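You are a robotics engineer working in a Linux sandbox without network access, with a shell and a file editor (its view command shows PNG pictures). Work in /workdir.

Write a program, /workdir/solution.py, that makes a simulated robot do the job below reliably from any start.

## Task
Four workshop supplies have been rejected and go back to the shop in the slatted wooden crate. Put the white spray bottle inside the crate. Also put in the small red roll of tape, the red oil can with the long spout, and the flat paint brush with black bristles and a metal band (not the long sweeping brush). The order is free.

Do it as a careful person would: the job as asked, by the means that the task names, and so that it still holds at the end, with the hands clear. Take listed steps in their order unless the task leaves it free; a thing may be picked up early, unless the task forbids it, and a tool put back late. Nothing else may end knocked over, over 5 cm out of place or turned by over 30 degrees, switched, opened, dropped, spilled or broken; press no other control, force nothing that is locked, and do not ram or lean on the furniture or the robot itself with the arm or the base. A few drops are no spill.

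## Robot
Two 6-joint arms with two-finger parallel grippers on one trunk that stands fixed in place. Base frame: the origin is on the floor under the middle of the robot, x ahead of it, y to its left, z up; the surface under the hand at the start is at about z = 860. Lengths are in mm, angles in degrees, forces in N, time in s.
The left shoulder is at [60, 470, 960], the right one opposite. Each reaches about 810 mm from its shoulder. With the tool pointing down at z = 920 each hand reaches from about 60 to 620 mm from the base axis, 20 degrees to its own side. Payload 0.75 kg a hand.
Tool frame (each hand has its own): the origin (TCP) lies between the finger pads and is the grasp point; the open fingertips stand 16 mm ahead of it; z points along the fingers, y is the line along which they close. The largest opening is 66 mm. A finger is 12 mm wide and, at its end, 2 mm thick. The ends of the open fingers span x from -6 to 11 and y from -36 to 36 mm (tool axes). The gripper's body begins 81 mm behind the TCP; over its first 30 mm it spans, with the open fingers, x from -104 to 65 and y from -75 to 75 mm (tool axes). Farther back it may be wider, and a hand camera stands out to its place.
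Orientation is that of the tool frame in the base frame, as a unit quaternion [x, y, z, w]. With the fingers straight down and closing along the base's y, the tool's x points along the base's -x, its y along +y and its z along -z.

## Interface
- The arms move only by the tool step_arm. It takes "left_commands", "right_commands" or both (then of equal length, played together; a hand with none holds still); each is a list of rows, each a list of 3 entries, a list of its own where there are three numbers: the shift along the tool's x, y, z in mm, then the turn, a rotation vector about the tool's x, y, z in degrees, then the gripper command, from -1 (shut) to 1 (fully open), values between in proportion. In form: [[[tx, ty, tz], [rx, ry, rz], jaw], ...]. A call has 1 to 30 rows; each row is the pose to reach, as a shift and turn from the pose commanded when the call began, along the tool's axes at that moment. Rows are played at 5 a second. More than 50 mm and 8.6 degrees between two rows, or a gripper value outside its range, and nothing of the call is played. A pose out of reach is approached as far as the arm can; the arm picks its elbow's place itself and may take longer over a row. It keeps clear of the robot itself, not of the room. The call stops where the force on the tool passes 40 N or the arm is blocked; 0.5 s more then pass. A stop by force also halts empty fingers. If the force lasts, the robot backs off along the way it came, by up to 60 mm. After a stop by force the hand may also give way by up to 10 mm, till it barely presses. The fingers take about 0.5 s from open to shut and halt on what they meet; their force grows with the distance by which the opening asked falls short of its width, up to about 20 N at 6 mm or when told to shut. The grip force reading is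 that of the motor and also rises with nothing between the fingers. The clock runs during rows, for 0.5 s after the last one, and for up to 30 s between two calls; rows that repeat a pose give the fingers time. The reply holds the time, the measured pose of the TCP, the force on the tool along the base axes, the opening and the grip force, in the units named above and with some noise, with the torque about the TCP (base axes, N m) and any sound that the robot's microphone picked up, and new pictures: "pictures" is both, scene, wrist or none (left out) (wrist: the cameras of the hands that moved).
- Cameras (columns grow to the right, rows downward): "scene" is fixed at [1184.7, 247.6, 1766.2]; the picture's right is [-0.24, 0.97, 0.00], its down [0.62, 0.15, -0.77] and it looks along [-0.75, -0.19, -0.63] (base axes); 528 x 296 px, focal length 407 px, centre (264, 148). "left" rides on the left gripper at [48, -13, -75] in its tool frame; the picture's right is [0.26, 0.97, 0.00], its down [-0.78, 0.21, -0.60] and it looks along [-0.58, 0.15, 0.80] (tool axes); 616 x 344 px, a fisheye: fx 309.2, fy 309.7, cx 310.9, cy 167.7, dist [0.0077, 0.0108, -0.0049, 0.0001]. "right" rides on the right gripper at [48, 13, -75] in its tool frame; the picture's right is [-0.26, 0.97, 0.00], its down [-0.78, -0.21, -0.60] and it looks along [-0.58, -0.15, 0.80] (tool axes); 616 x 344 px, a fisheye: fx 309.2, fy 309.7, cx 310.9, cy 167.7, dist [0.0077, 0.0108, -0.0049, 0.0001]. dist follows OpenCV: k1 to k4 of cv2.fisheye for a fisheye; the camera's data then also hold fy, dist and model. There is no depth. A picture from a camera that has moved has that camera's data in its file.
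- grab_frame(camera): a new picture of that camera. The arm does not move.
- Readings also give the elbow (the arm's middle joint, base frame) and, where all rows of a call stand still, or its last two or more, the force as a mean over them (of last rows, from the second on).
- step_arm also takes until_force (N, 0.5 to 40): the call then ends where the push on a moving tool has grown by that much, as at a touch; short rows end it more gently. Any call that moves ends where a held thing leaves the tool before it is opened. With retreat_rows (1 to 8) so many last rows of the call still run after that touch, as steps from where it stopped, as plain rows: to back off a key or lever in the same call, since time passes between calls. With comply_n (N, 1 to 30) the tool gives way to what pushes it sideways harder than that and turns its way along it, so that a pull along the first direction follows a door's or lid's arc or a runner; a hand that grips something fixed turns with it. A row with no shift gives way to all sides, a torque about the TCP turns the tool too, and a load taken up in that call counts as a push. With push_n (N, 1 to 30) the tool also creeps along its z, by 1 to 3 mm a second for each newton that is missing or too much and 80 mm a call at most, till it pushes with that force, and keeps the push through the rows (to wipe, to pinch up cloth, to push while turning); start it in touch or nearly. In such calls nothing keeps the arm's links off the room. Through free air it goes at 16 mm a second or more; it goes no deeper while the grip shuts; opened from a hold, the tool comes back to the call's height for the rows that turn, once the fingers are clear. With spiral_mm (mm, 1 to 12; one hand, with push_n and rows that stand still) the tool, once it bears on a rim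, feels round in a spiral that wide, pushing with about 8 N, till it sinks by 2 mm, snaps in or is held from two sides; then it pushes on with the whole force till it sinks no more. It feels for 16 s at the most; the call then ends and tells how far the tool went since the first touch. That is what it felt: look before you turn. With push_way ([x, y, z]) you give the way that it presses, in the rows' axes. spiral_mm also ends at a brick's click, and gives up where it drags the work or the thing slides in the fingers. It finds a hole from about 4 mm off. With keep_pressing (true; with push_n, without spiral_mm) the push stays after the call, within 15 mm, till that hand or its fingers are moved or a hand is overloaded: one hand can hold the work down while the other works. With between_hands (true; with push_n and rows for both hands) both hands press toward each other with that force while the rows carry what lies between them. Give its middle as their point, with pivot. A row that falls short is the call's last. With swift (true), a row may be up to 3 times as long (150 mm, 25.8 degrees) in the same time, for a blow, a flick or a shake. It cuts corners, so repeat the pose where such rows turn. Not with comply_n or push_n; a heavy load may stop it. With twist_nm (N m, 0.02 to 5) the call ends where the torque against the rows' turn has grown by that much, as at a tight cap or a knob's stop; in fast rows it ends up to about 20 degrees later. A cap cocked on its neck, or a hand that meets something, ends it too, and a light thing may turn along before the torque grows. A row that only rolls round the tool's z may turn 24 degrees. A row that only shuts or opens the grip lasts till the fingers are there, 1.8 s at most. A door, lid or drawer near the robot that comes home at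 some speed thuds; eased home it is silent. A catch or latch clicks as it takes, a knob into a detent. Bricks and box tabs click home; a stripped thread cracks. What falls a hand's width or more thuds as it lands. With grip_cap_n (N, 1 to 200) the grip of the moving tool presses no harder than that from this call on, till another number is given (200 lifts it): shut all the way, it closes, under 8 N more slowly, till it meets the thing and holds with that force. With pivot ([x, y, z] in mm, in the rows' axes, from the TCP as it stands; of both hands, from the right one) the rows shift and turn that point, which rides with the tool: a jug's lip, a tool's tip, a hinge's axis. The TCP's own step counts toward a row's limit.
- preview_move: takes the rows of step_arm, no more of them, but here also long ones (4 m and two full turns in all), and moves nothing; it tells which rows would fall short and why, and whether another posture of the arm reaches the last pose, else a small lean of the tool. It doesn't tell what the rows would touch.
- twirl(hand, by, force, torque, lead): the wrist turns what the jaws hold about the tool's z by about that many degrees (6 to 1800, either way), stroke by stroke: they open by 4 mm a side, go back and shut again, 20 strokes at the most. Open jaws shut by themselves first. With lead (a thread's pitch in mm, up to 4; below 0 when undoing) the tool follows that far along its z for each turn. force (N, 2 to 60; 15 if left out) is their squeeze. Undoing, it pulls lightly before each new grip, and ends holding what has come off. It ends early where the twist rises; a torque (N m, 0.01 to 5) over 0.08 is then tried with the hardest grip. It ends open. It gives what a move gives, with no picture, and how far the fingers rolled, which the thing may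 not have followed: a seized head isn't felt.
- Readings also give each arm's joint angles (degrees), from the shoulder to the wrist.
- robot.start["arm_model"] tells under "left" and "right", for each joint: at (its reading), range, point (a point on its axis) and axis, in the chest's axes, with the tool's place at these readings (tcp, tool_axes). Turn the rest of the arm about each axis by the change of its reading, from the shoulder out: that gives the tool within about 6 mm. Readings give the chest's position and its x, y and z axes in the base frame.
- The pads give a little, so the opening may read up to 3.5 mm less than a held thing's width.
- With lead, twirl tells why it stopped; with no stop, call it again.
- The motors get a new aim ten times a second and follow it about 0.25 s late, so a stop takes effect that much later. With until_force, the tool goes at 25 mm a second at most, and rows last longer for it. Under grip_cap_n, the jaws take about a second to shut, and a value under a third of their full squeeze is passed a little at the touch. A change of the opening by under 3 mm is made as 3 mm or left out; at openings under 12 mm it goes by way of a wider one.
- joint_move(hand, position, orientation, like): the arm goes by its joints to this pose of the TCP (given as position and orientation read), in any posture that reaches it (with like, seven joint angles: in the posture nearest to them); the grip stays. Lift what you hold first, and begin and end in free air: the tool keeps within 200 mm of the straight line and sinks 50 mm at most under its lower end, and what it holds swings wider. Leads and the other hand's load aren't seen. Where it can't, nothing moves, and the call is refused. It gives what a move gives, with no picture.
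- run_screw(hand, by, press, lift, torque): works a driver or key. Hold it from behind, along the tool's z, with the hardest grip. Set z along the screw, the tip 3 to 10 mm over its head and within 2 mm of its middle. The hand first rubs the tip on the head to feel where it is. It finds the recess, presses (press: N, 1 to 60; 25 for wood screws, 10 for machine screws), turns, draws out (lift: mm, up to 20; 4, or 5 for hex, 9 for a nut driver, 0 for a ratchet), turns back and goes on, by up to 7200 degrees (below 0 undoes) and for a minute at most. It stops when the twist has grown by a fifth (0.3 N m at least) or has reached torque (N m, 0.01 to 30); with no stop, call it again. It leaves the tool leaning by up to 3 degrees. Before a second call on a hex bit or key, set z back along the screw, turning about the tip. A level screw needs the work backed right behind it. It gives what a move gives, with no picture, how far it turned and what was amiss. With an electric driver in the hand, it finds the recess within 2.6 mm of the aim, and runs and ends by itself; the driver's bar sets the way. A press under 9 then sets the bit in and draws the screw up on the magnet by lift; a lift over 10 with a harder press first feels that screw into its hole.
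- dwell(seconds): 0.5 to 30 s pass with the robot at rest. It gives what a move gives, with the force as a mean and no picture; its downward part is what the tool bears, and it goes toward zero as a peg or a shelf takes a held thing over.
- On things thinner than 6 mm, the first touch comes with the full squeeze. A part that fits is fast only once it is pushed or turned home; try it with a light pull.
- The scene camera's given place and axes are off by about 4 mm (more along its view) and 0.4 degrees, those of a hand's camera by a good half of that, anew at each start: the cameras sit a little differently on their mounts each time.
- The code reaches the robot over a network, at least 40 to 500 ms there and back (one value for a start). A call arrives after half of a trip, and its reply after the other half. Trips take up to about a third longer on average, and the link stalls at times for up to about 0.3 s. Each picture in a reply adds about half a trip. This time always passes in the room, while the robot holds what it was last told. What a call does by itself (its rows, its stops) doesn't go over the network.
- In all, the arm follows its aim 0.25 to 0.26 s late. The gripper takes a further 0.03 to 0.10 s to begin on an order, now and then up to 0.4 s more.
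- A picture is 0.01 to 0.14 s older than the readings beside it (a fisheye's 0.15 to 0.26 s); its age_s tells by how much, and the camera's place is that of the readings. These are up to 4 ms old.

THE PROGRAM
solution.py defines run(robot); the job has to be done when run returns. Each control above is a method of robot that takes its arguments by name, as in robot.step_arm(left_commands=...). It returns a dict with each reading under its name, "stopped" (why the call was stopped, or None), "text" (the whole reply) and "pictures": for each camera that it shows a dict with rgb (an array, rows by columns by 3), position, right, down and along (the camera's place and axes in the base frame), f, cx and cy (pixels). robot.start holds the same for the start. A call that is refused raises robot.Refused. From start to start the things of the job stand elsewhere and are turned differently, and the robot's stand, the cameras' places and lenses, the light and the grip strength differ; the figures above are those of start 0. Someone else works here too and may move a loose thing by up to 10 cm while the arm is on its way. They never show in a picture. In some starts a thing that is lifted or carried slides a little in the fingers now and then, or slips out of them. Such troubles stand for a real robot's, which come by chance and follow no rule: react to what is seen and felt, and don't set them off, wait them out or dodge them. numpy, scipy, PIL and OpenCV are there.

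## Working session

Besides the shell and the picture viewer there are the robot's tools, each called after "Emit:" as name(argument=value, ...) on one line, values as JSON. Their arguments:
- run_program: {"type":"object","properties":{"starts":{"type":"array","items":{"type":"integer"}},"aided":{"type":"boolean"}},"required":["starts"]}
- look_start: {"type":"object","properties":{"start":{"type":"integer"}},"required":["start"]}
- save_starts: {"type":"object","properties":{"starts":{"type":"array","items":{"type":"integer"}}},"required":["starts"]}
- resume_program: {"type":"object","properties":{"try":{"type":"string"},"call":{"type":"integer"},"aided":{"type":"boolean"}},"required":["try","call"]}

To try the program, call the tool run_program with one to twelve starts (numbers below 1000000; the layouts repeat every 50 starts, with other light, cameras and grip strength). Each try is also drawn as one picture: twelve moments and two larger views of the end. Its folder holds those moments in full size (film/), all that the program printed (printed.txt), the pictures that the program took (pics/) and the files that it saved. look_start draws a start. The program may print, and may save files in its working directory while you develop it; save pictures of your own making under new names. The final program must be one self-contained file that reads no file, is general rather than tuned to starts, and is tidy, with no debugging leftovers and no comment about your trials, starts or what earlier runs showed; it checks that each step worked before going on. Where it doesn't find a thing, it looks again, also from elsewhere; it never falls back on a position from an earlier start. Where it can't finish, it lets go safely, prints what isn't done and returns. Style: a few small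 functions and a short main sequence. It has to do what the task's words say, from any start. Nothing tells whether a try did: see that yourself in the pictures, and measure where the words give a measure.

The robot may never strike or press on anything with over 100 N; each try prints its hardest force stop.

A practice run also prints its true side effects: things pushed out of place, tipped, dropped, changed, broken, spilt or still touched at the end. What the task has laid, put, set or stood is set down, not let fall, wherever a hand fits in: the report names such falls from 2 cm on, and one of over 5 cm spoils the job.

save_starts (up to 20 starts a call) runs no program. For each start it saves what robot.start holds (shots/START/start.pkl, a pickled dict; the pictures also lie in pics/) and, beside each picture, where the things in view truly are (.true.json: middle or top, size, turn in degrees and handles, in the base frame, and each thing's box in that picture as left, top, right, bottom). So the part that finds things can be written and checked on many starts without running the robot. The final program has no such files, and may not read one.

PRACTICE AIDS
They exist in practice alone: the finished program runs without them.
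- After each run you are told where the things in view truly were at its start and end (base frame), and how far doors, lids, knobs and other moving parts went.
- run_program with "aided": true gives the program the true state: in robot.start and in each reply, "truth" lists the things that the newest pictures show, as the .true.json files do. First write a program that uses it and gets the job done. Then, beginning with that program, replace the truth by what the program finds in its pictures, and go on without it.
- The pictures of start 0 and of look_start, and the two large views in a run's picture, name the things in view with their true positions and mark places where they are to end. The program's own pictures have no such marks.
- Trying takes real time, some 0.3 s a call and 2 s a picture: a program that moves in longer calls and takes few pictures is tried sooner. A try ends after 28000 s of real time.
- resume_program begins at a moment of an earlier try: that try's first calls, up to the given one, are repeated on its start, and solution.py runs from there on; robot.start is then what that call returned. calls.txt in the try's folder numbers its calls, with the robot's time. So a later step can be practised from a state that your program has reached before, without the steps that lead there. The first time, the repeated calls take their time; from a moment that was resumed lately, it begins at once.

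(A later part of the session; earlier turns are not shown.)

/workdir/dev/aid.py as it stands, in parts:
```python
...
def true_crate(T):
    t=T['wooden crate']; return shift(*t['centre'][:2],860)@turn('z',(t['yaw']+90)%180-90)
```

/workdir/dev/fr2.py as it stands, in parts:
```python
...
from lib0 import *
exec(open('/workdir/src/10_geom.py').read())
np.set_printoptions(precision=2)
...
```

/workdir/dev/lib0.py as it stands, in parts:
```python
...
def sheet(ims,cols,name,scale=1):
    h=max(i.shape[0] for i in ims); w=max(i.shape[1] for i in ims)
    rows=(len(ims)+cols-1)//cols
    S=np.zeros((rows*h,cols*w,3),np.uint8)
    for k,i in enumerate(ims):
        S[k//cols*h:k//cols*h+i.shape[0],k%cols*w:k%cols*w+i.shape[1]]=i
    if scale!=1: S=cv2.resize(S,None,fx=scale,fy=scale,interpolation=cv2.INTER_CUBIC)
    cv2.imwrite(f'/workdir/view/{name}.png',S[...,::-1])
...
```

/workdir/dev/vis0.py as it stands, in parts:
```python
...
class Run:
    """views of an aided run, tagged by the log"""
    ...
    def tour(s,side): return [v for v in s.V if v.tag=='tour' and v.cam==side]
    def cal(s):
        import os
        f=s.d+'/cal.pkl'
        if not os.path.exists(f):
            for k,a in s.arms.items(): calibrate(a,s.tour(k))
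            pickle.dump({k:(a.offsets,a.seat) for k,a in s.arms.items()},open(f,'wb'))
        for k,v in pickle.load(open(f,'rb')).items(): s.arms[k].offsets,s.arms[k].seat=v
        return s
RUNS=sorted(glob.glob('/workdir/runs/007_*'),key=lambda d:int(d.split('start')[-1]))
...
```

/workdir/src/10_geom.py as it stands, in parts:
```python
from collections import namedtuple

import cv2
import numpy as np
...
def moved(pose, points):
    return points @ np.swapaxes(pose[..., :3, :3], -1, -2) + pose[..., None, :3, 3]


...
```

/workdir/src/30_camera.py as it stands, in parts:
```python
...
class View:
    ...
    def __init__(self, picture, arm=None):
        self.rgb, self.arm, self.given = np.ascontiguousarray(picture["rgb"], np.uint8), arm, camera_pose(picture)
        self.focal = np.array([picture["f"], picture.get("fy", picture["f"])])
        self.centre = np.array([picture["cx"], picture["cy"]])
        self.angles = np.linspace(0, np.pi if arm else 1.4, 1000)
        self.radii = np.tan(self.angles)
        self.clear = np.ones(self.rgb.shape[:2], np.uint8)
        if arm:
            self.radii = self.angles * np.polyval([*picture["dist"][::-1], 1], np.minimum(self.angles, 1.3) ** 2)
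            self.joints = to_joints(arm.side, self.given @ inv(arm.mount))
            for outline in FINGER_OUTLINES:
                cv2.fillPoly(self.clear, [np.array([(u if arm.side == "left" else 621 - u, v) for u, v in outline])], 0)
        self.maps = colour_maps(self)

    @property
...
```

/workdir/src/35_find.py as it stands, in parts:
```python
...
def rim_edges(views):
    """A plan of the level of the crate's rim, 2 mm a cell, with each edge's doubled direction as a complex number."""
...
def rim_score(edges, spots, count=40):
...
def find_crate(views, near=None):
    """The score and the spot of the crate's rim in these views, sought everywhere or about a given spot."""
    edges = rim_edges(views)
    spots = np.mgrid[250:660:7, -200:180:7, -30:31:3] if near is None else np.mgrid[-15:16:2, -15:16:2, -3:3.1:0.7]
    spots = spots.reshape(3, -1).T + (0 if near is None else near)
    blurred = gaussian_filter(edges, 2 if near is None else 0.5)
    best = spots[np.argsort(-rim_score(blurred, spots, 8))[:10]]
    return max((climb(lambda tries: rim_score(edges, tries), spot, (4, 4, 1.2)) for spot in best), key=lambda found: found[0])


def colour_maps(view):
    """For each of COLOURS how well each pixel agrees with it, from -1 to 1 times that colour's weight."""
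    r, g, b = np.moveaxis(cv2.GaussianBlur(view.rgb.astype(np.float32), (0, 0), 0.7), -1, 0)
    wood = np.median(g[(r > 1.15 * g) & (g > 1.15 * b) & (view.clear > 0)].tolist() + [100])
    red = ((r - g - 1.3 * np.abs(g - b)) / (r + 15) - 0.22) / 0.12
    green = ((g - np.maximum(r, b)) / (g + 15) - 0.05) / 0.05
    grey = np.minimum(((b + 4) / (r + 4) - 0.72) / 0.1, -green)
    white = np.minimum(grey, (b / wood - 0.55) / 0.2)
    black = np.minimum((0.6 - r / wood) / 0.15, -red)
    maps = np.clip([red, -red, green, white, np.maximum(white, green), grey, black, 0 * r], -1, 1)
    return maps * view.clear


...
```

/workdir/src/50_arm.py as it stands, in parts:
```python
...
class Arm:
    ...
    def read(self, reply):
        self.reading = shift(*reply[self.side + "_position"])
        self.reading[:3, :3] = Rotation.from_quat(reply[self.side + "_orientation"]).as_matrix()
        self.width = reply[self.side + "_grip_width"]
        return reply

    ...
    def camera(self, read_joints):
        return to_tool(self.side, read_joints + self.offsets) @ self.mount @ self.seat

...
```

```bash
cd /workdir; cat src/40_plan.py src/50_arm.py
```

```text
JOINT_LOW = np.array([-120, -85, 16, -150, 20, -163])
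JOINT_HIGH = np.array([120, 75, 158, 150, 121, 163])
STIFFNESS = np.array([9, 9, 5, 1.5, 1.5, 0.8]) * 1e-4
CRATE_BOXES = np.array([[(195.5, 0, 105), (4.5, 150, 105)], [(0, 145.5, 105), (200, 4.5, 105)],
                        [(179, 129, 105), (12, 12, 105)]])
FINGER_BALLS = np.array([(0, 1, 12, 5), (0, 3, -3, 7), (0, 6, -20, 11), (-11, 8, -38, 10), (11, 8, -38, 10),
                         (-19, 9, -56, 11), (19, 9, -56, 11), (0, 9, -68, 17)], float)
HAND_BALLS = np.array([(x, y, -92, 15) for x in (-8, 8) for y in (-62, -37, -12, 12, 37, 62)]
                      + [(54, 0, -84, 16), (30, 0, -92, 15), (0, 0, -122, 33), (0, 0, -160, 30), (0, 0, -200, 32),
                         (-50, 0, -124, 18), (-84, 0, -116, 30)], float)
FOREARM_BALLS = np.array([(0, 0, z, 30 if 120 < z < 210 else 24) for z in range(0, 300, 18)], float)


Plan = namedtuple("Plan", "cost grip hold spot release info")


def crate_distance(crate, points):
    folded = np.abs((points - crate[:3, 3]) @ crate[:3, :3])
    beyond = np.abs(folded[..., None, :] - CRATE_BOXES[:, 0]) - CRATE_BOXES[:, 1]
    return (np.linalg.norm(np.maximum(beyond, 0), axis=-1) + np.minimum(beyond.max(-1), 0)).min(-1)


def cloud(points):
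    return cKDTree(np.concatenate([np.zeros((1, 3)), *points]))


class Space:
    """What one arm has to keep clear of: the crate and the things that it is not handling."""

    def __init__(self, side, crate, others):
        self.side, self.crate = side, crate
        self.tree = cloud(moved(other.pose, other.solid) for other in others if other.pose is not None)

    def distance(self, points):
        apart = self.tree.query(points, distance_upper_bound=70)[0]
        return np.minimum(crate_distance(self.crate, points), np.minimum(apart, 3 * (apart - 12)))

    def gaps(self, joints, opening):
        """How far each ball of the hand and the forearm is from touching something."""
        finger = FINGER_BALLS + (0, opening / 2, 0, 0)
        hand = np.r_[finger, finger * (1, -1, 1, 1), HAND_BALLS]
        centres = np.concatenate([moved(to_tool(self.side, joints), hand[:, :3]),
                                  moved(to_forearm(self.side, *joints[:, :3].T), FOREARM_BALLS[:, :3])], 1)
        gaps = self.distance(centres) - np.r_[hand[:, 3], FOREARM_BALLS[:, 3]]
        own = np.linalg.norm(centres[:, len(hand):] - centres[:, len(hand) - 1, None], axis=-1) - 35
        return np.c_[gaps, own.min(1)]


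def strain(joints):
    """Degrees beyond the comfortable range of each joint."""
    beyond = np.maximum(joints - JOINT_HIGH, 0) + np.maximum(JOINT_LOW - joints, 0)
    beyond[..., 2] += np.maximum(36 - joints[..., 2], 0) ** 2 / 150
    return beyond


def crowding(gaps):
    return np.exp(-np.clip(gaps, -40, None) / 10)


def hold_of(grip, facing, lean, spin):
    """The tool's pose in the thing's frame, with the pads at the grip's point."""
    x, y, z = grip.point
    return shift(x, 0, z) @ turn("z", spin) @ shift(y=y) @ turn("z", facing) @ turn("y", 180 - lean) @ shift(z=-8)


def plan_with(grip, thing, space, kept):
    """The hold and the spot in the crate that leave the most room at both ends of the carry."""
    def unpack(v):
        facing, lean, spin, x, y, yaw, drop, tilt = v
        facing = np.take(grip.facings, facing.astype(int))
        spot = space.crate @ shift(x, y, FLOOR - BENCH) @ turn("z", yaw - spin - facing)
        fall = np.maximum(drop, -moved(turn("y", tilt), thing.points)[..., 2].min(-1))
        return hold_of(grip, facing, lean, spin), spot, spot @ shift(z=fall) @ turn("y", tilt)

    def terms(v):
        hold, spot, release = unpack(v)
        poses = [thing.pose @ hold, thing.pose @ hold @ shift(z=-50), release @ hold, shift(z=50) @ release @ hold]
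        joints = [to_joints(space.side, pose) for pose in poses]
        openings = grip.opening, grip.opening, grip.width + 20, grip.width + 20
        gaps = [space.gaps(q, opening).min(1) for q, opening in zip(joints, openings)]
        gaps.append(space.distance(np.concatenate([moved(spot, thing.points), moved(release, thing.points[::3])], 1)).min(1))
        gaps.append(2 * np.maximum(kept.query(moved(spot, thing.points), distance_upper_bound=40)[0].min(1), 12) - 12)
        aloft = sum(strain(to_joints(space.side, shift(z=210) @ pose)).sum(1) for pose in poses[::2])
        return np.array(gaps), sum(strain(q).sum(1) for q in joints) + 0.02 * aloft * thing.upright, np.abs(joints[0][:, 5]) + np.abs(joints[2][:, 5]), (release - spot)[:, 2, 3]

    def cost(v):
        gaps, strained, roll, fall = terms(v)
        return (crowding(gaps).sum(0) + 0.2 * strained + 0.01 * fall + 0.0001 * roll
                + thing.upright * (0.0003 * np.abs(v[2]) + 0.01 * np.abs(v[7])))

    bounds = [(0, len(grip.facings) - 0.01), grip.leans, (-grip.spin, grip.spin), (-150, 150), (-100, 100),
              (-130, 130), (0, 0 if thing.upright else 14), (-thing.tilt, thing.tilt)]
    best = differential_evolution(cost, bounds, vectorized=True, updating="deferred", popsize=20, maxiter=60,
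                                  polish=False, seed=0)
    return Plan(best.fun + grip.penalty, grip, *unpack(best.x), (best.x, [a[..., 0] for a in terms(best.x[:, None])]))


def choose(thing, space, wanted=()):
    return min((plan_with(grip, thing, space, cloud(wanted)) for grip in thing.grips), key=lambda plan: plan.cost)


def relax(path, residuals, rounds, sliding=True):
    """Gauss-Newton on the inner knots of a joint path, kept smooth by springs between the knots."""
    steps = np.diff(np.eye(len(path)), axis=0)
    springs = np.kron(steps.T @ steps, np.diag(STIFFNESS))
    probes = np.r_[np.zeros((1, 6)), 0.1 * np.eye(6)]
    path, inner = path.copy(), slice(6, -6)
    for _ in range(rounds):
        values = residuals((path + probes[:, None]).reshape(-1, 6)).reshape(7, len(path), -1)
        slopes = np.moveaxis(values[1:] - values[0], 0, 1) / 0.1
        ahead = np.gradient(path, axis=0) * STIFFNESS
        ahead *= (not sliding) / np.linalg.norm(ahead + 1e-12, axis=1, keepdims=True)
        blocks = slopes @ np.swapaxes(slopes, 1, 2) + ahead[:, :, None] * ahead[:, None] + 2e-4 * np.eye(6)
        gradient = springs @ path.ravel() + (slopes @ values[0][..., None]).ravel()
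        step = np.linalg.solve((springs + block_diag(*blocks))[inner, inner], -gradient[inner]).reshape(-1, 6)
        path[1:-1] += 0.7 * step / np.maximum(1, np.abs(step).max(1, keepdims=True) / 4)
    return path


def resample(points, count, lengths):
    along = np.r_[0, np.cumsum(lengths + 1e-6)]
    return np.array([np.interp(np.linspace(0, along[-1], count), along, column) for column in points.T]).T


def travel(side, path):
    """Length of each leg of a joint path in mm, with a degree of the tool's turn counted as 4 mm."""
    poses = to_tool(side, path)
    legs = inv(poses[:-1]) @ poses[1:]
    return np.hypot(np.linalg.norm(legs[:, :3, 3], axis=1), 4 * np.degrees(Rotation.from_matrix(legs[:, :3, :3]).magnitude()))


def swaying(thing, tool, hold):
    """Points of a carried thing, half of them as gripped and half as they would hang after turning in the pads."""
    pads = hold[:3, 3] + 8 * hold[:3, 2]
    gripped = tool @ inv(hold) @ shift(*pads)
    droop = np.degrees(np.arctan2(gripped[:, 2, 0], gripped[:, 2, 2])) if thing.upright else max(0, -pads[0] / 7)
    return np.concatenate([moved(gripped, thing.points[::2] - pads),
                           moved(gripped @ turn("y", droop), thing.points[1::2] - pads)], 1)


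def route(space, start, goal, opening, height=0.0, thing=None, hold=None):
    """A joint path that goes up to the given height, over and down, and is then eased away from obstacles."""
    def comfort(joints):
        if not thing:
            return 0.3 * strain(joints)
        tipping = (to_tool(space.side, joints) @ inv(hold))[:, 2, :2]
        return np.c_[0.3 * strain(joints), tipping * ((1.0, 2.0) if thing.upright else (0.5, 0.4))]

    def gaps(joints):
        tool = to_tool(space.side, joints)
        found = [space.gaps(joints, opening), tool[:, 2, 3] - BENCH - 30]
        if thing:
            points = swaying(thing, tool, hold)
            found += [space.distance(points), points[..., 2].min(1) - BENCH - 15]
        return np.column_stack(found)

    def off_line(joints):
        return np.c_[(to_tool(space.side, joints)[:, :3, 3] - np.tile(line, (7, 1))) * (0.02, 0.02, 0.04), comfort(joints)]

    corners = to_tool(space.side, np.array([start, start, goal, goal]))[:, :3, 3]
    corners[1:3, 2] = np.maximum(corners[1:3, 2], height)
    lengths = np.linalg.norm(np.diff(corners, axis=0), axis=1)
    count = int(8 + lengths.sum() / 30 + np.abs(goal - start).max() / 20)
    line = resample(corners, count, lengths)
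    path = relax(np.linspace(start, goal, count), off_line, 25)
    for _ in range(4):
        path = resample(path, count, travel(space.side, path))
        path = relax(path, lambda joints: np.c_[np.sqrt(crowding(gaps(joints))), comfort(joints)], 8, False)
    dense = resample(path, 4 * count, np.ones(count - 1))
    route.info = dense, gaps(dense), comfort(dense)
    return path, gaps(dense).min()


FRICTION = np.array([0.19, 0.3, 0.17, 0.2, 0.25, 0.25])
WIDEST = 66.0


def lag(path, load):
    """Degrees by which each joint trails its command along a path, through weight and through friction."""
    slopes = np.sin(np.radians(np.cumsum(path[1:, [1, 2, 4]], axis=1))) * (UPPER_ARM, FOREARM, HAND)
    levers = np.cumsum(slopes[:, ::-1], axis=1)[:, ::-1] / 500
    sag = np.zeros_like(path[1:])
    sag[:, [1, 2, 4]] = (levers - levers[:, 2:] * (0.75, 0.7, 0)) * (1.15, 0.8, 0.4) + load * levers * (0.6, 0.4, 1.2)
    return (FRICTION + 0.65 * np.abs(sag)) * np.tanh(np.diff(path, axis=0) / 0.15) - sag


class Mishap(Exception):
    """A step did not work out."""


class Arm:
    """One arm, moved along joint paths. Its joints are the read ones plus the offsets found by calibration."""

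    def __init__(self, robot, side):
        self.robot, self.side = robot, side
        self.offsets, self.trim, self.opening, self.load = np.zeros(6), np.zeros(6), WIDEST, 0.0
        self.read(robot.start)
        self.mount, self.seat = inv(self.reading) @ camera_pose(robot.start["pictures"][side]), np.eye(4)
        self.anchor()

    def read(self, reply):
        self.reading = shift(*reply[self.side + "_position"])
        self.reading[:3, :3] = Rotation.from_quat(reply[self.side + "_orientation"]).as_matrix()
        self.width = reply[self.side + "_grip_width"]
        return reply

    @property
    def joints(self):
        return to_joints(self.side, self.reading) + self.offsets

    @property
    def pose(self):
        return to_tool(self.side, self.joints)

    def camera(self, read_joints):
        return to_tool(self.side, read_joints + self.offsets) @ self.mount @ self.seat

    def look(self):
        return View(self.robot.grab_frame(camera=self.side)["pictures"][self.side], self)

    def anchor(self):
        """Makes the present pose the commanded one, which the rows of later calls count from."""
        self.aim, self.trim = self.reading, np.zeros(6)
        self.read(self.robot.joint_move(hand=self.side, position=self.aim[:3, 3].tolist(),
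                                        orientation=Rotation.from_matrix(self.aim[:3, :3]).as_quat().tolist()))

    def play(self, aims):
        for first in range(0, len(aims), 20):
            steps = inv(self.aim) @ aims[first:first + 20]
            turns = Rotation.from_matrix(steps[:, :3, :3]).as_rotvec(degrees=True)
            rows = [[step[:3, 3].tolist(), rotation.tolist(), 2 * self.opening / WIDEST - 1]
                    for step, rotation in zip(steps, turns)]
            reply = self.read(self.robot.step_arm(**{self.side + "_commands": rows}))
            self.aim = self.aim @ steps[-1]
            if reply["stopped"]:
                self.aim = self.reading
                raise Mishap(reply["stopped"])

    def follow(self, path, pace=25):
        """Goes along a joint path, pace mm a row, leading each joint by what friction and weight hold it back."""
        path = resample(path, 8 * len(path), np.ones(len(path) - 1))
        lengths = travel(self.side, path)
        path = resample(path, int(lengths.sum() / pace) + 3, lengths)
        self.play(to_tool(self.side, path[1:] - self.offsets + lag(path, self.load) + self.trim))
        self.miss = (self.pose - to_tool(self.side, path[-1]))[:3, 3]
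        self.trim = np.clip(0.8 * self.trim + 0.6 * (path[-1] - self.joints), -1, 1)

    def slide(self, goal, pace=12):
        """Moves the tool straight to a pose."""
        start, share = self.pose, np.linspace(0, 1, 6)[:, None]
        poses = shift(*(start[:3, 3] + share * (goal - start)[:3, 3]).T)
        turned = Rotation.from_matrix(goal[:3, :3] @ start[:3, :3].T).as_rotvec()
        poses[:, :3, :3] = Rotation.from_rotvec(share * turned).as_matrix() @ start[:3, :3]
        self.follow(to_joints(self.side, poses), pace)

    def grip(self, opening):
        self.opening = opening
        self.play(np.array([self.aim] * 3))
```

```bash
cd /workdir; cat dev/aid.py dev/e4.py dev/vis0.py dev/vis1.py dev/mk.sh dev/rep.sh dev/sh.py
```

```text
import pickle
np.set_printoptions(precision=1, suppress=True, linewidth=200)
NAMES={'roll of tape':('insulating tape',0),'paint brush':('paint brush',0),'oil can':('oil can',28),'spray bottle':('spray bottle',3.5)}
LOGF=None
def log(*a):
    global LOGF
    LOGF=LOGF or open('log.txt','w')
    print(*a,file=LOGF,flush=True)
class Spy:
    def __init__(s,robot):
        s.r=robot; s.start=robot.start; s.Refused=robot.Refused; s.T={}; s.L=[]; s.note(robot.start)
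    def note(s,r):
        for t in r.get('truth') or []: s.T[t['name']]=t
    def __getattr__(s,name):
        def call(**kw):
            r=getattr(s.r,name)(**kw); s.note(r); s.L.append((name,kw,r))
            side=kw.get('hand') or ('left' if 'left_commands' in kw else 'right')
            if side+'_position' in r:
                log('   #%d'%len(s.L),name,side,len(kw.get(side+'_commands',[])),'t',r['time'],'p',np.array(r[side+'_position']),'f',np.array(r[side+'_force']),'w',r[side+'_grip_width'],r[side+'_finger_force'],r['stopped'] or '',[l for l in r['text'].split('\n') if 'sound' in l or 'heard' in l] or '')
            else: log('   #%d'%len(s.L),name,kw)
            return r
        return call
    def save(s): pickle.dump(s.L,open('log.pkl','wb'))
def true_pose(T,name):
    k,dx=NAMES[name]; t=T[k]; return shift(*t['centre'][:2],t['foot_top_z'][0])@turn('z',t['yaw'])@shift(dx)
def true_crate(T):
    t=T['wooden crate']; return shift(*t['centre'][:2],860)@turn('z',(t['yaw']+90)%180-90)
def run(robot):
    robot=Spy(robot)
    try: job(robot)
    except Exception as e:
        import traceback; log(traceback.format_exc()); print('crash',e)
        robot.grab_frame(camera='scene')
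    finally: robot.save()
TOUR=np.array([(0,-5,68,0,117,0),(-60,12,44,10,105,-30),(-33,22,32,-10,108,30),(-36,-3,63,0,114,-35),(13,24,34,0,118,105),(37,-4,68,0,116,82),(0,-27,83,0,120,-10)],float)
def job(robot):
    things=make_things(); crate=true_crate(robot.T)
    arms={s:Arm(robot,s) for s in SHOULDERS}
    HOME=TOUR[0]; last={}
    def shot(t,tag,cam=True):
        if cam: robot.grab_frame(camera=t.side)
        else: robot.grab_frame(camera='scene')
        for k in [v[0] for v in NAMES.values()]+['wooden crate']:
            u=robot.T.get(k)
            if u and (k not in last or np.abs(np.subtract(u['centre'],last[k])).max()>2):
                log('T',tag,k,u['centre'],u['yaw'],u.get('tilt'),u['foot_top_z']); last[k]=u['centre']
        log('M',tag,arms[t.side].miss if hasattr(arms[t.side],'miss') else '')
    shot(things[0],'start',False)
    for s,arm in arms.items():
        for q in TOUR:
            arm.follow(np.array([arm.joints,q*(1 if s=='left' else np.array([-1,1,1,-1,1,-1]))]),40); shot(things[s=='left'],'tour')
    for t in things:
        if NAMES[t.name][0] in robot.T: t.pose=true_pose(robot.T,t.name)
    shot(things[0],'start',False)
    want={}
    for t in things[2:]: want[t]=moved(choose(t,Space(t.side,crate,[]),want.values()).spot,t.solid)
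    for t in things:
      want.pop(t,None); arm=arms[t.side]
      for attempt in range(3):
        t.pose=true_pose(robot.T,t.name); crate=true_crate(robot.T)
        if robot.T[NAMES[t.name][0]].get('tilt',0)>20: log('LYING'); break
        sp=Space(t.side,crate,[o for o in things if o is not t])
        p=choose(t,sp,want.values()); log('P',t.name,t.grips.index(p.grip),p.info); hold=p.hold
        pre=t.pose@hold@shift(z=-60)
        arm.opening=66
        try:
            path,g=route(Space(t.side,crate,things),arm.joints,to_joints(t.side,pre),arm.opening); log('gap',g)
            arm.follow(path); shot(t,'pre')
            now=true_pose(robot.T,t.name)
            if np.abs(now-t.pose).max()>8: log('MOVED'); continue
            arm.opening=p.grip.opening; arm.slide(t.pose@hold@shift(z=-15)); log('M near',arm.miss); arm.slide(t.pose@hold); log('M at',arm.miss)
            arm.grip(0); pass
            hold=inv(t.pose)@arm.pose; arm.load=1.0*t.upright
            arm.slide(shift(z=40)@arm.pose); log('M lifted',arm.miss)
            b=shift(z=25)@p.release@hold
            path,g=route(sp,arm.joints,to_joints(t.side,b),p.grip.width,RIM+p.grip.point[2]+45,t,hold); log('gap',g)
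            arm.follow(path[:len(path)//2+1]); shot(t,'mid',False); arm.follow(path[len(path)//2:]); shot(t,'above'); log('want',(shift(z=25)@p.release)[:3,3])
            arm.slide(p.release@hold); log('M down',arm.miss)
            arm.grip(min(66,p.grip.width+20)); arm.load=0
            arm.slide(shift(z=45)@arm.pose); t.pose=p.spot; t.packed=True; arm.grip(66); shot(t,'after')
        except Mishap as e:
            log('MISHAP',e); robot.dwell(seconds=1); shot(t,'mishap'); shot(t,'mishap',False); arm.load=0; arm.grip(66)
        path,g=route(Space(t.side,crate,things),arm.joints,HOME,arm.opening,RIM+90); log('gap',g)
        arm.follow(path); shot(t,'end',False)
        if t.packed: break
import sys,time,glob,re; sys.path.insert(0,'/workdir/dev')
import lib0; from lib0 import load,sheet
for f in sorted(glob.glob('/workdir/src/[1-5]*.py')): exec(compile(open(f).read(),f,'exec'))
exec(open('/workdir/dev/aid.py').read())
Arm.anchor=lambda s: None
class Run:
    """views of an aided run, tagged by the log"""
    def __init__(s,d):
        s.n=int(d.split('start')[-1]); s.start=load(s.n); s.L=pickle.load(open(d+'/log.pkl','rb')); s.d=d
        s.arms={k:Arm(s,k) for k in SHOULDERS}; s.V=[]; T=dict(lib0.truth(s.n)); s.T0=None
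        lines=open(d+'/log.txt').read().split('\n'); cur=None; name=None
        for l in lines:
            m=re.match(r'   #(\d+) grab_frame',l)
            if l.startswith('P '): name=[k for k in NAMES if k in l][0]
            if m:
                _,kw,r=s.L[int(m[1])-1]; cam=kw['camera']; T=dict(T); T.update({t['name']:t for t in r.get('truth',[])})
                cur=View(r['pictures'][cam],s.arms.get(cam)); cur.T=T; cur.cam=cam; cur.name=name; cur.all=r.get('truth',[])
            elif cur and l.startswith('M '): cur.tag=l.split()[1]; s.V.append(cur); cur=None
    def tour(s,side): return [v for v in s.V if v.tag=='tour' and v.cam==side]
    def cal(s):
        import os
        f=s.d+'/cal.pkl'
        if not os.path.exists(f):
            for k,a in s.arms.items(): calibrate(a,s.tour(k))
            pickle.dump({k:(a.offsets,a.seat) for k,a in s.arms.items()},open(f,'wb'))
        for k,v in pickle.load(open(f,'rb')).items(): s.arms[k].offsets,s.arms[k].seat=v
        return s
RUNS=sorted(glob.glob('/workdir/runs/007_*'),key=lambda d:int(d.split('start')[-1]))
if __name__=='__main__':
  for d in RUNS:
    R=Run(d)
    for side,arm in R.arms.items():
        t0=time.time(); calibrate(arm,R.tour(side)); print(R.n,side[0],*calibrate.info,'%.1fs'%(time.time()-t0))
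  sheet([v.rgb*(1+v.clear[...,None])//2 if 0 else v.rgb for v in R.tour('left')+R.tour('right')+[R.V[0]]],4,'a',.8)
from vis0 import *
def yaw(P): return np.degrees(np.arctan2(P[1,0],P[0,0]))
def wrap(a): return (a+180)%360-180
for d in RUNS:
    R=Run(d).cal(); T=R.tour('left')[0].T; C=true_crate(T); tc=np.array([*C[:2,3],yaw(C)]); out=[]
    for side in R.arms:
        t0=time.time(); s,c=find_crate(R.tour(side)); out.append('%s %.2f %s %.1fs'%(side[0],s,c-tc,time.time()-t0))
    print(R.n,*out); out=[]
    for t in make_things():
        side='right' if t.name[0] in 'rs' else 'left'
        t0=time.time(); s,P=find(t,R.tour(side)); G=true_pose(T,t.name)
        out.append('%s %.2f %s %.0f %.1fs |'%(t.name[-4:],s,(P-G)[:2,3],wrap(yaw(P)-yaw(G))*(t.name[0]!='r'),time.time()-t0))
    print('   ',*out)
#!/bin/bash
cd /workdir; cat src/[1-5]*.py dev/aid.py "$@" > solution.py
for d in /workdir/runs/$1_*; do echo == $(basename $d); grep -h -E "MOVED|MISHAP|LYING|sound|heard|Trace|Error" $d/log.txt | cut -c1-200;  grep -E "^T (tour|pre) " $d/log.txt | cut -c1-120; done
import sys; sys.path.insert(0,'/workdir/dev')
from lib0 import *
import glob
d=sys.argv[1]; cols=int(sys.argv[2]); sc=float(sys.argv[3]); ims=[]
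for a in sys.argv[4:]:
    for f in sorted(glob.glob(f'/workdir/runs/{d}/pics/{a}*.png')):
        im=cv2.imread(f)[...,::-1].copy(); cv2.putText(im,f.split('/')[-1][:-4],(4,14),0,.5,(255,255,0),1); ims.append(im)
sheet(ims,cols,'a',sc)
```

```bash
cd /workdir; cat dev/lib0.py; python - <<'E'
import re
p='src/30_camera.py'; s=open(p).read()
s=s.replace("        self.maps = colour_maps(self)\n","")
s=s.replace('''    @property
    def pose(self):
        return self.arm.camera(self.joints) if self.arm else self.given
''','''    @property
    def pose(self):
        return self.arm.camera(self.joints) if self.arm else self.given

    @cached_property
    def maps(self):
        return colour_maps(self)
''')
open(p,'w').write(s)
p='src/10_geom.py'; s=open(p).read()
s=s.replace("from collections import namedtuple\n","from collections import namedtuple\nfrom functools import cached_property\n")
open(p,'w').write(s)
p='src/35_find.py'; s=open(p).read()
s=s.replace("    return maps * view.clear\n","    return (maps * view.clear).astype(np.float16)\n")
s=s.replace("np.median(g[(r > 1.15 * g) & (g > 1.15 * b) & (view.clear > 0)].tolist() + [100])","np.median(np.r_[g[(r > 1.15 * g) & (g > 1.15 * b) & (view.clear > 0)], 100])")
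s=s.replace("best = spots[np.argsort(-rim_score(blurred, spots, 8))[:10]]","best = spots[np.argsort(-np.concatenate([rim_score(blurred, part, 8) for part in np.array_split(spots, 20)]))[:10]]")
open(p,'w').write(s)
E
export OMP_NUM_THREADS=1; cd dev; /usr/bin/time -v python vis1.py 2>&1 | egrep -v "^\s+(Page|Swap|File|Socket|Signals|Vol|Invol|Major|Minor|Average|Exit|Percent|System|Command)"
```

```text
import pickle, json, numpy as np, cv2
def load(n):
    return pickle.load(open(f'/workdir/shots/{n}/start.pkl','rb'))
def truth(n):
    T={}
    for c in ('scene','left','right'):
        for t in json.load(open(f'/workdir/shots/{n}/pics/000_{c}.true.json'))['things']:
            T.setdefault(t['name'],t)
    return T
def sheet(ims,cols,name,scale=1):
    h=max(i.shape[0] for i in ims); w=max(i.shape[1] for i in ims)
    rows=(len(ims)+cols-1)//cols
    S=np.zeros((rows*h,cols*w,3),np.uint8)
    for k,i in enumerate(ims):
        S[k//cols*h:k//cols*h+i.shape[0],k%cols*w:k%cols*w+i.shape[1]]=i
    if scale!=1: S=cv2.resize(S,None,fx=scale,fy=scale,interpolation=cv2.INTER_CUBIC)
    cv2.imwrite(f'/workdir/view/{name}.png',S[...,::-1])
from scipy.spatial.transform import Rotation as Rot
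np.set_printoptions(precision=1, suppress=True, linewidth=200)
def axes(p): return np.array([p['right'],p['down'],p['along']],float)
def proj(p,X):
    c=(np.asarray(X,float)-p['position'])@axes(p).T
    if 'dist' in p:
        r=np.hypot(c[...,0],c[...,1]); th=np.arctan2(r,c[...,2]); k=p['dist']
        td=th*(1+k[0]*th**2+k[1]*th**4+k[2]*th**6+k[3]*th**8); s=td/np.maximum(r,1e-9)
        return np.stack([p['cx']+p['f']*s*c[...,0],p['cy']+p['fy']*s*c[...,1]],-1)
    return np.stack([p['cx']+p['f']*c[...,0]/c[...,2],p['cy']+p['f']*c[...,1]/c[...,2]],-1)
def rays(p,uv):
    uv=np.asarray(uv,float)
    x=(uv[...,0]-p['cx'])/p['f']; y=(uv[...,1]-p['cy'])/p.get('fy',p['f'])
    if 'dist' in p:
        td=np.hypot(x,y); th=td.copy(); k=p['dist']
        for _ in range(6): th=td/(1+k[0]*th**2+k[1]*th**4+k[2]*th**6+k[3]*th**8)
        s=np.sin(th)/np.maximum(td,1e-9); d=np.stack([x*s,y*s,np.cos(th)],-1)
    else:
        d=np.stack([x,y,np.ones_like(x)],-1); d/=np.linalg.norm(d,axis=-1,keepdims=True)
    return d@axes(p)
def onz(p,uv,z):
    d=rays(p,uv); return p['position']+d*((z-p['position'][2])/d[...,2])[...,None]
def rz(a): return Rot.from_euler('z',a,degrees=True).as_matrix()
def box_edges(t,n=30):
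    c=np.array(t['centre']); s=np.array(t['size'])/2; E=[]
    for a in range(3):
        for i in (-1,1):
            for j in (-1,1):
                v=np.zeros((n,3)); v[:,a]=np.linspace(-1,1,n); v[:,(a+1)%3]=i; v[:,(a+2)%3]=j
                E.append(c+(v*s)@rz(t['yaw']).T)
    return E
def draw(im,p,E,col=(0,255,0),sc=1):
    for e in E:
        ok=((e-p['position'])@p['along'])>0
        u=proj(p,e[ok])
        if len(u)>1: cv2.polylines(im,[np.int32((u*sc+(sc-1)/2)*16)],False,col,1,cv2.LINE_AA,4)
def ortho(p,z,x0,x1,y0,y1,res=1.0):
    X,Y=np.meshgrid(np.arange(x1,x0,-res),np.arange(y1,y0,-res),indexing='ij')
    u=proj(p,np.stack([X,Y,np.full_like(X,z,dtype=float)],-1)).astype(np.float32)
    return cv2.remap(p['rgb'],u[...,0],u[...,1],cv2.INTER_CUBIC)
def plane_view(p,o,a,b,ra,rb,res=.4,grid=10):
    A,B=np.meshgrid(np.arange(ra[0],ra[1],res),np.arange(rb[1],rb[0],-res))
    X=np.array(o)+A[...,None]*np.array(a)+B[...,None]*np.array(b)
    u=proj(p,X).astype(np.float32)
    im=cv2.remap(p['rgb'],u[...,0],u[...,1],cv2.INTER_CUBIC)
    im=(255*(im/255.)**.7).astype(np.uint8); ov=im.copy()
    for v in range(-400,401,grid):
        c=(0,255,255) if v%50==0 else (120,160,255)
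        x=int((v-ra[0])/res); y=int((rb[1]-v)/res)
        cv2.line(ov,(x,0),(x,9999),c); cv2.line(ov,(0,y),(9999,y),c)
    im=cv2.addWeighted(im,.72,ov,.28,0)
    for v in range(-400,401,50):
        cv2.putText(im,str(v),(int((v-ra[0])/res)-8,12),0,.45,(255,255,0),1); cv2.putText(im,str(v),(0,int((rb[1]-v)/res)+4),0,.45,(255,255,0),1)
    return im
bash: line 90: /usr/bin/time: No such file or directory
```

```bash
cd /workdir/dev; export OMP_NUM_THREADS=1; free -m; (ulimit -v 2500000; time python vis1.py 2>&1 | tail -40)
```

```text
               total        used        free      shared  buff/cache   available
Mem:            3984         238        3845          13          48        3745
Swap:              0           0           0
3 l 0.39 [-6.1  1.9 -0.9] 0.6s r 0.27 [  8.1 -14.6  -2.5] 0.6s
    tape 3.29 [ 1.  -8.5] -0 0.5s | rush 3.05 [ 0.2 -7.3] -2 1.0s |  can 2.75 [ 1. -4.] -0 1.4s | ttle 1.53 [ 7.2 -6.8] -2 2.1s |
4 l 0.31 [ 1.4  4.9 -0.2] 0.6s r 0.17 [-20.7  -1.4   0.2] 0.6s
    tape 2.34 [4.8 5.7] 0 0.6s | rush 2.30 [3.1 5.1] -2 1.0s |  can 0.71 [3.  2.5] -72 1.4s | ttle 0.93 [10.1  7.2] 0 2.2s |
6 l 0.31 [7.9 4.4 0.9] 0.6s r 0.23 [-13.9   3.4   1.8] 0.6s
    tape 2.04 [1.5 0.5] 0 0.5s | rush 1.22 [0.7 4.1] 3 1.0s |  can 2.91 [ 6.4 14. ] 7 1.4s | ttle 1.35 [-9.6 -4.2] -0 2.1s |
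7 l 0.37 [8.1 7.6 0.8] 0.6s r 0.37 [-6.6  2.8  0.3] 0.6s
    tape 4.06 [0.5 0.6] 0 0.5s | rush 0.85 [187.6 -51.2] 52 0.9s |  can 3.14 [1.5 5.9] -1 1.3s | ttle 0.12 [-114.8  -48. ] 27 2.1s |
9 l 0.37 [-4.5  0.9 -0. ] 0.6s r 0.15 [-22.8 -34.6   1.1] 0.6s
    tape 2.48 [-2.5  2.3] -0 0.6s | rush 3.57 [-6.4  4.7] 0 1.0s |  can 3.00 [-5.2 -0.5] -2 1.3s | ttle 0.62 [10.3 -6.6] -10 2.1s |
10 l 0.31 [-12.2   5.7  -0.6] 0.6s r 0.28 [  4.8 -12.6  -1.8] 0.6s
    tape 3.03 [ -4.8 -13. ] -0 0.5s | rush 2.68 [ 4.9 -3.1] -0 0.9s |  can 1.75 [ 1.6 -5.6] 1 1.4s | ttle 1.01 [  1.2 -10.1] -3 2.0s |
11 l 0.20 [-6.8 13.9  0.1] 0.6s r 0.24 [-3.4  1.7 -0.8] 0.6s
    tape 1.73 [-5.   2.2] 0 0.5s | rush 2.35 [-1.4  8.4] 1 0.9s |  can 2.89 [5.  8.8] -2 1.3s | ttle 0.98 [-6.3  0.1] -1 2.1s |
17 l 0.31 [-2.8 -5.8 -0.9] 0.5s r 0.20 [-43.3   9.1   1.2] 0.6s
    tape 2.29 [-10.1  10.8] 0 0.5s | rush 3.34 [ 6.4 -0.8] -1 1.0s |  can 3.44 [ 3.  -5.8] -2 1.3s | ttle 1.43 [-8.4  6.6] 4 2.1s |
real	0m53.092s
user	0m53.378s
sys	0m2.069s
```

```bash
cd /workdir/dev; export OMP_NUM_THREADS=1; cat > vis2.py <<'E'
from vis0 import *
ims=[]
for d in RUNS:
    if int(d.split('start')[-1]) not in (3,9,17): continue
    R=Run(d).cal(); C=true_crate(R.tour('left')[0].T)
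    for side in R.arms:
        e=rim_edges(R.tour(side))[60:400,100:400]
        h=np.stack([(np.angle(e)%(2*np.pi))*90/np.pi,np.full(e.shape,255),np.clip(np.abs(e)*400,0,255)],-1).astype(np.uint8)
        im=cv2.resize(cv2.cvtColor(h,cv2.COLOR_HSV2RGB),None,fx=1.5,fy=1.5)
        for c in moved(C,np.array([(200,150,0),(-200,150,0),(-200,-150,0),(200,-150,0.)])): cv2.circle(im,(int(((c[1]+500)/2-100)*1.5),int((c[0]/2-60)*1.5)),3,(255,255,255),-1)
        ims.append(im)
sheet(ims[::2]+ims[1::2],3,'a')
sheet([v.rgb for v in R.tour('left')+R.tour('right')],4,'b',.7)
E
python vis2.py
```

```text
(no output)
```

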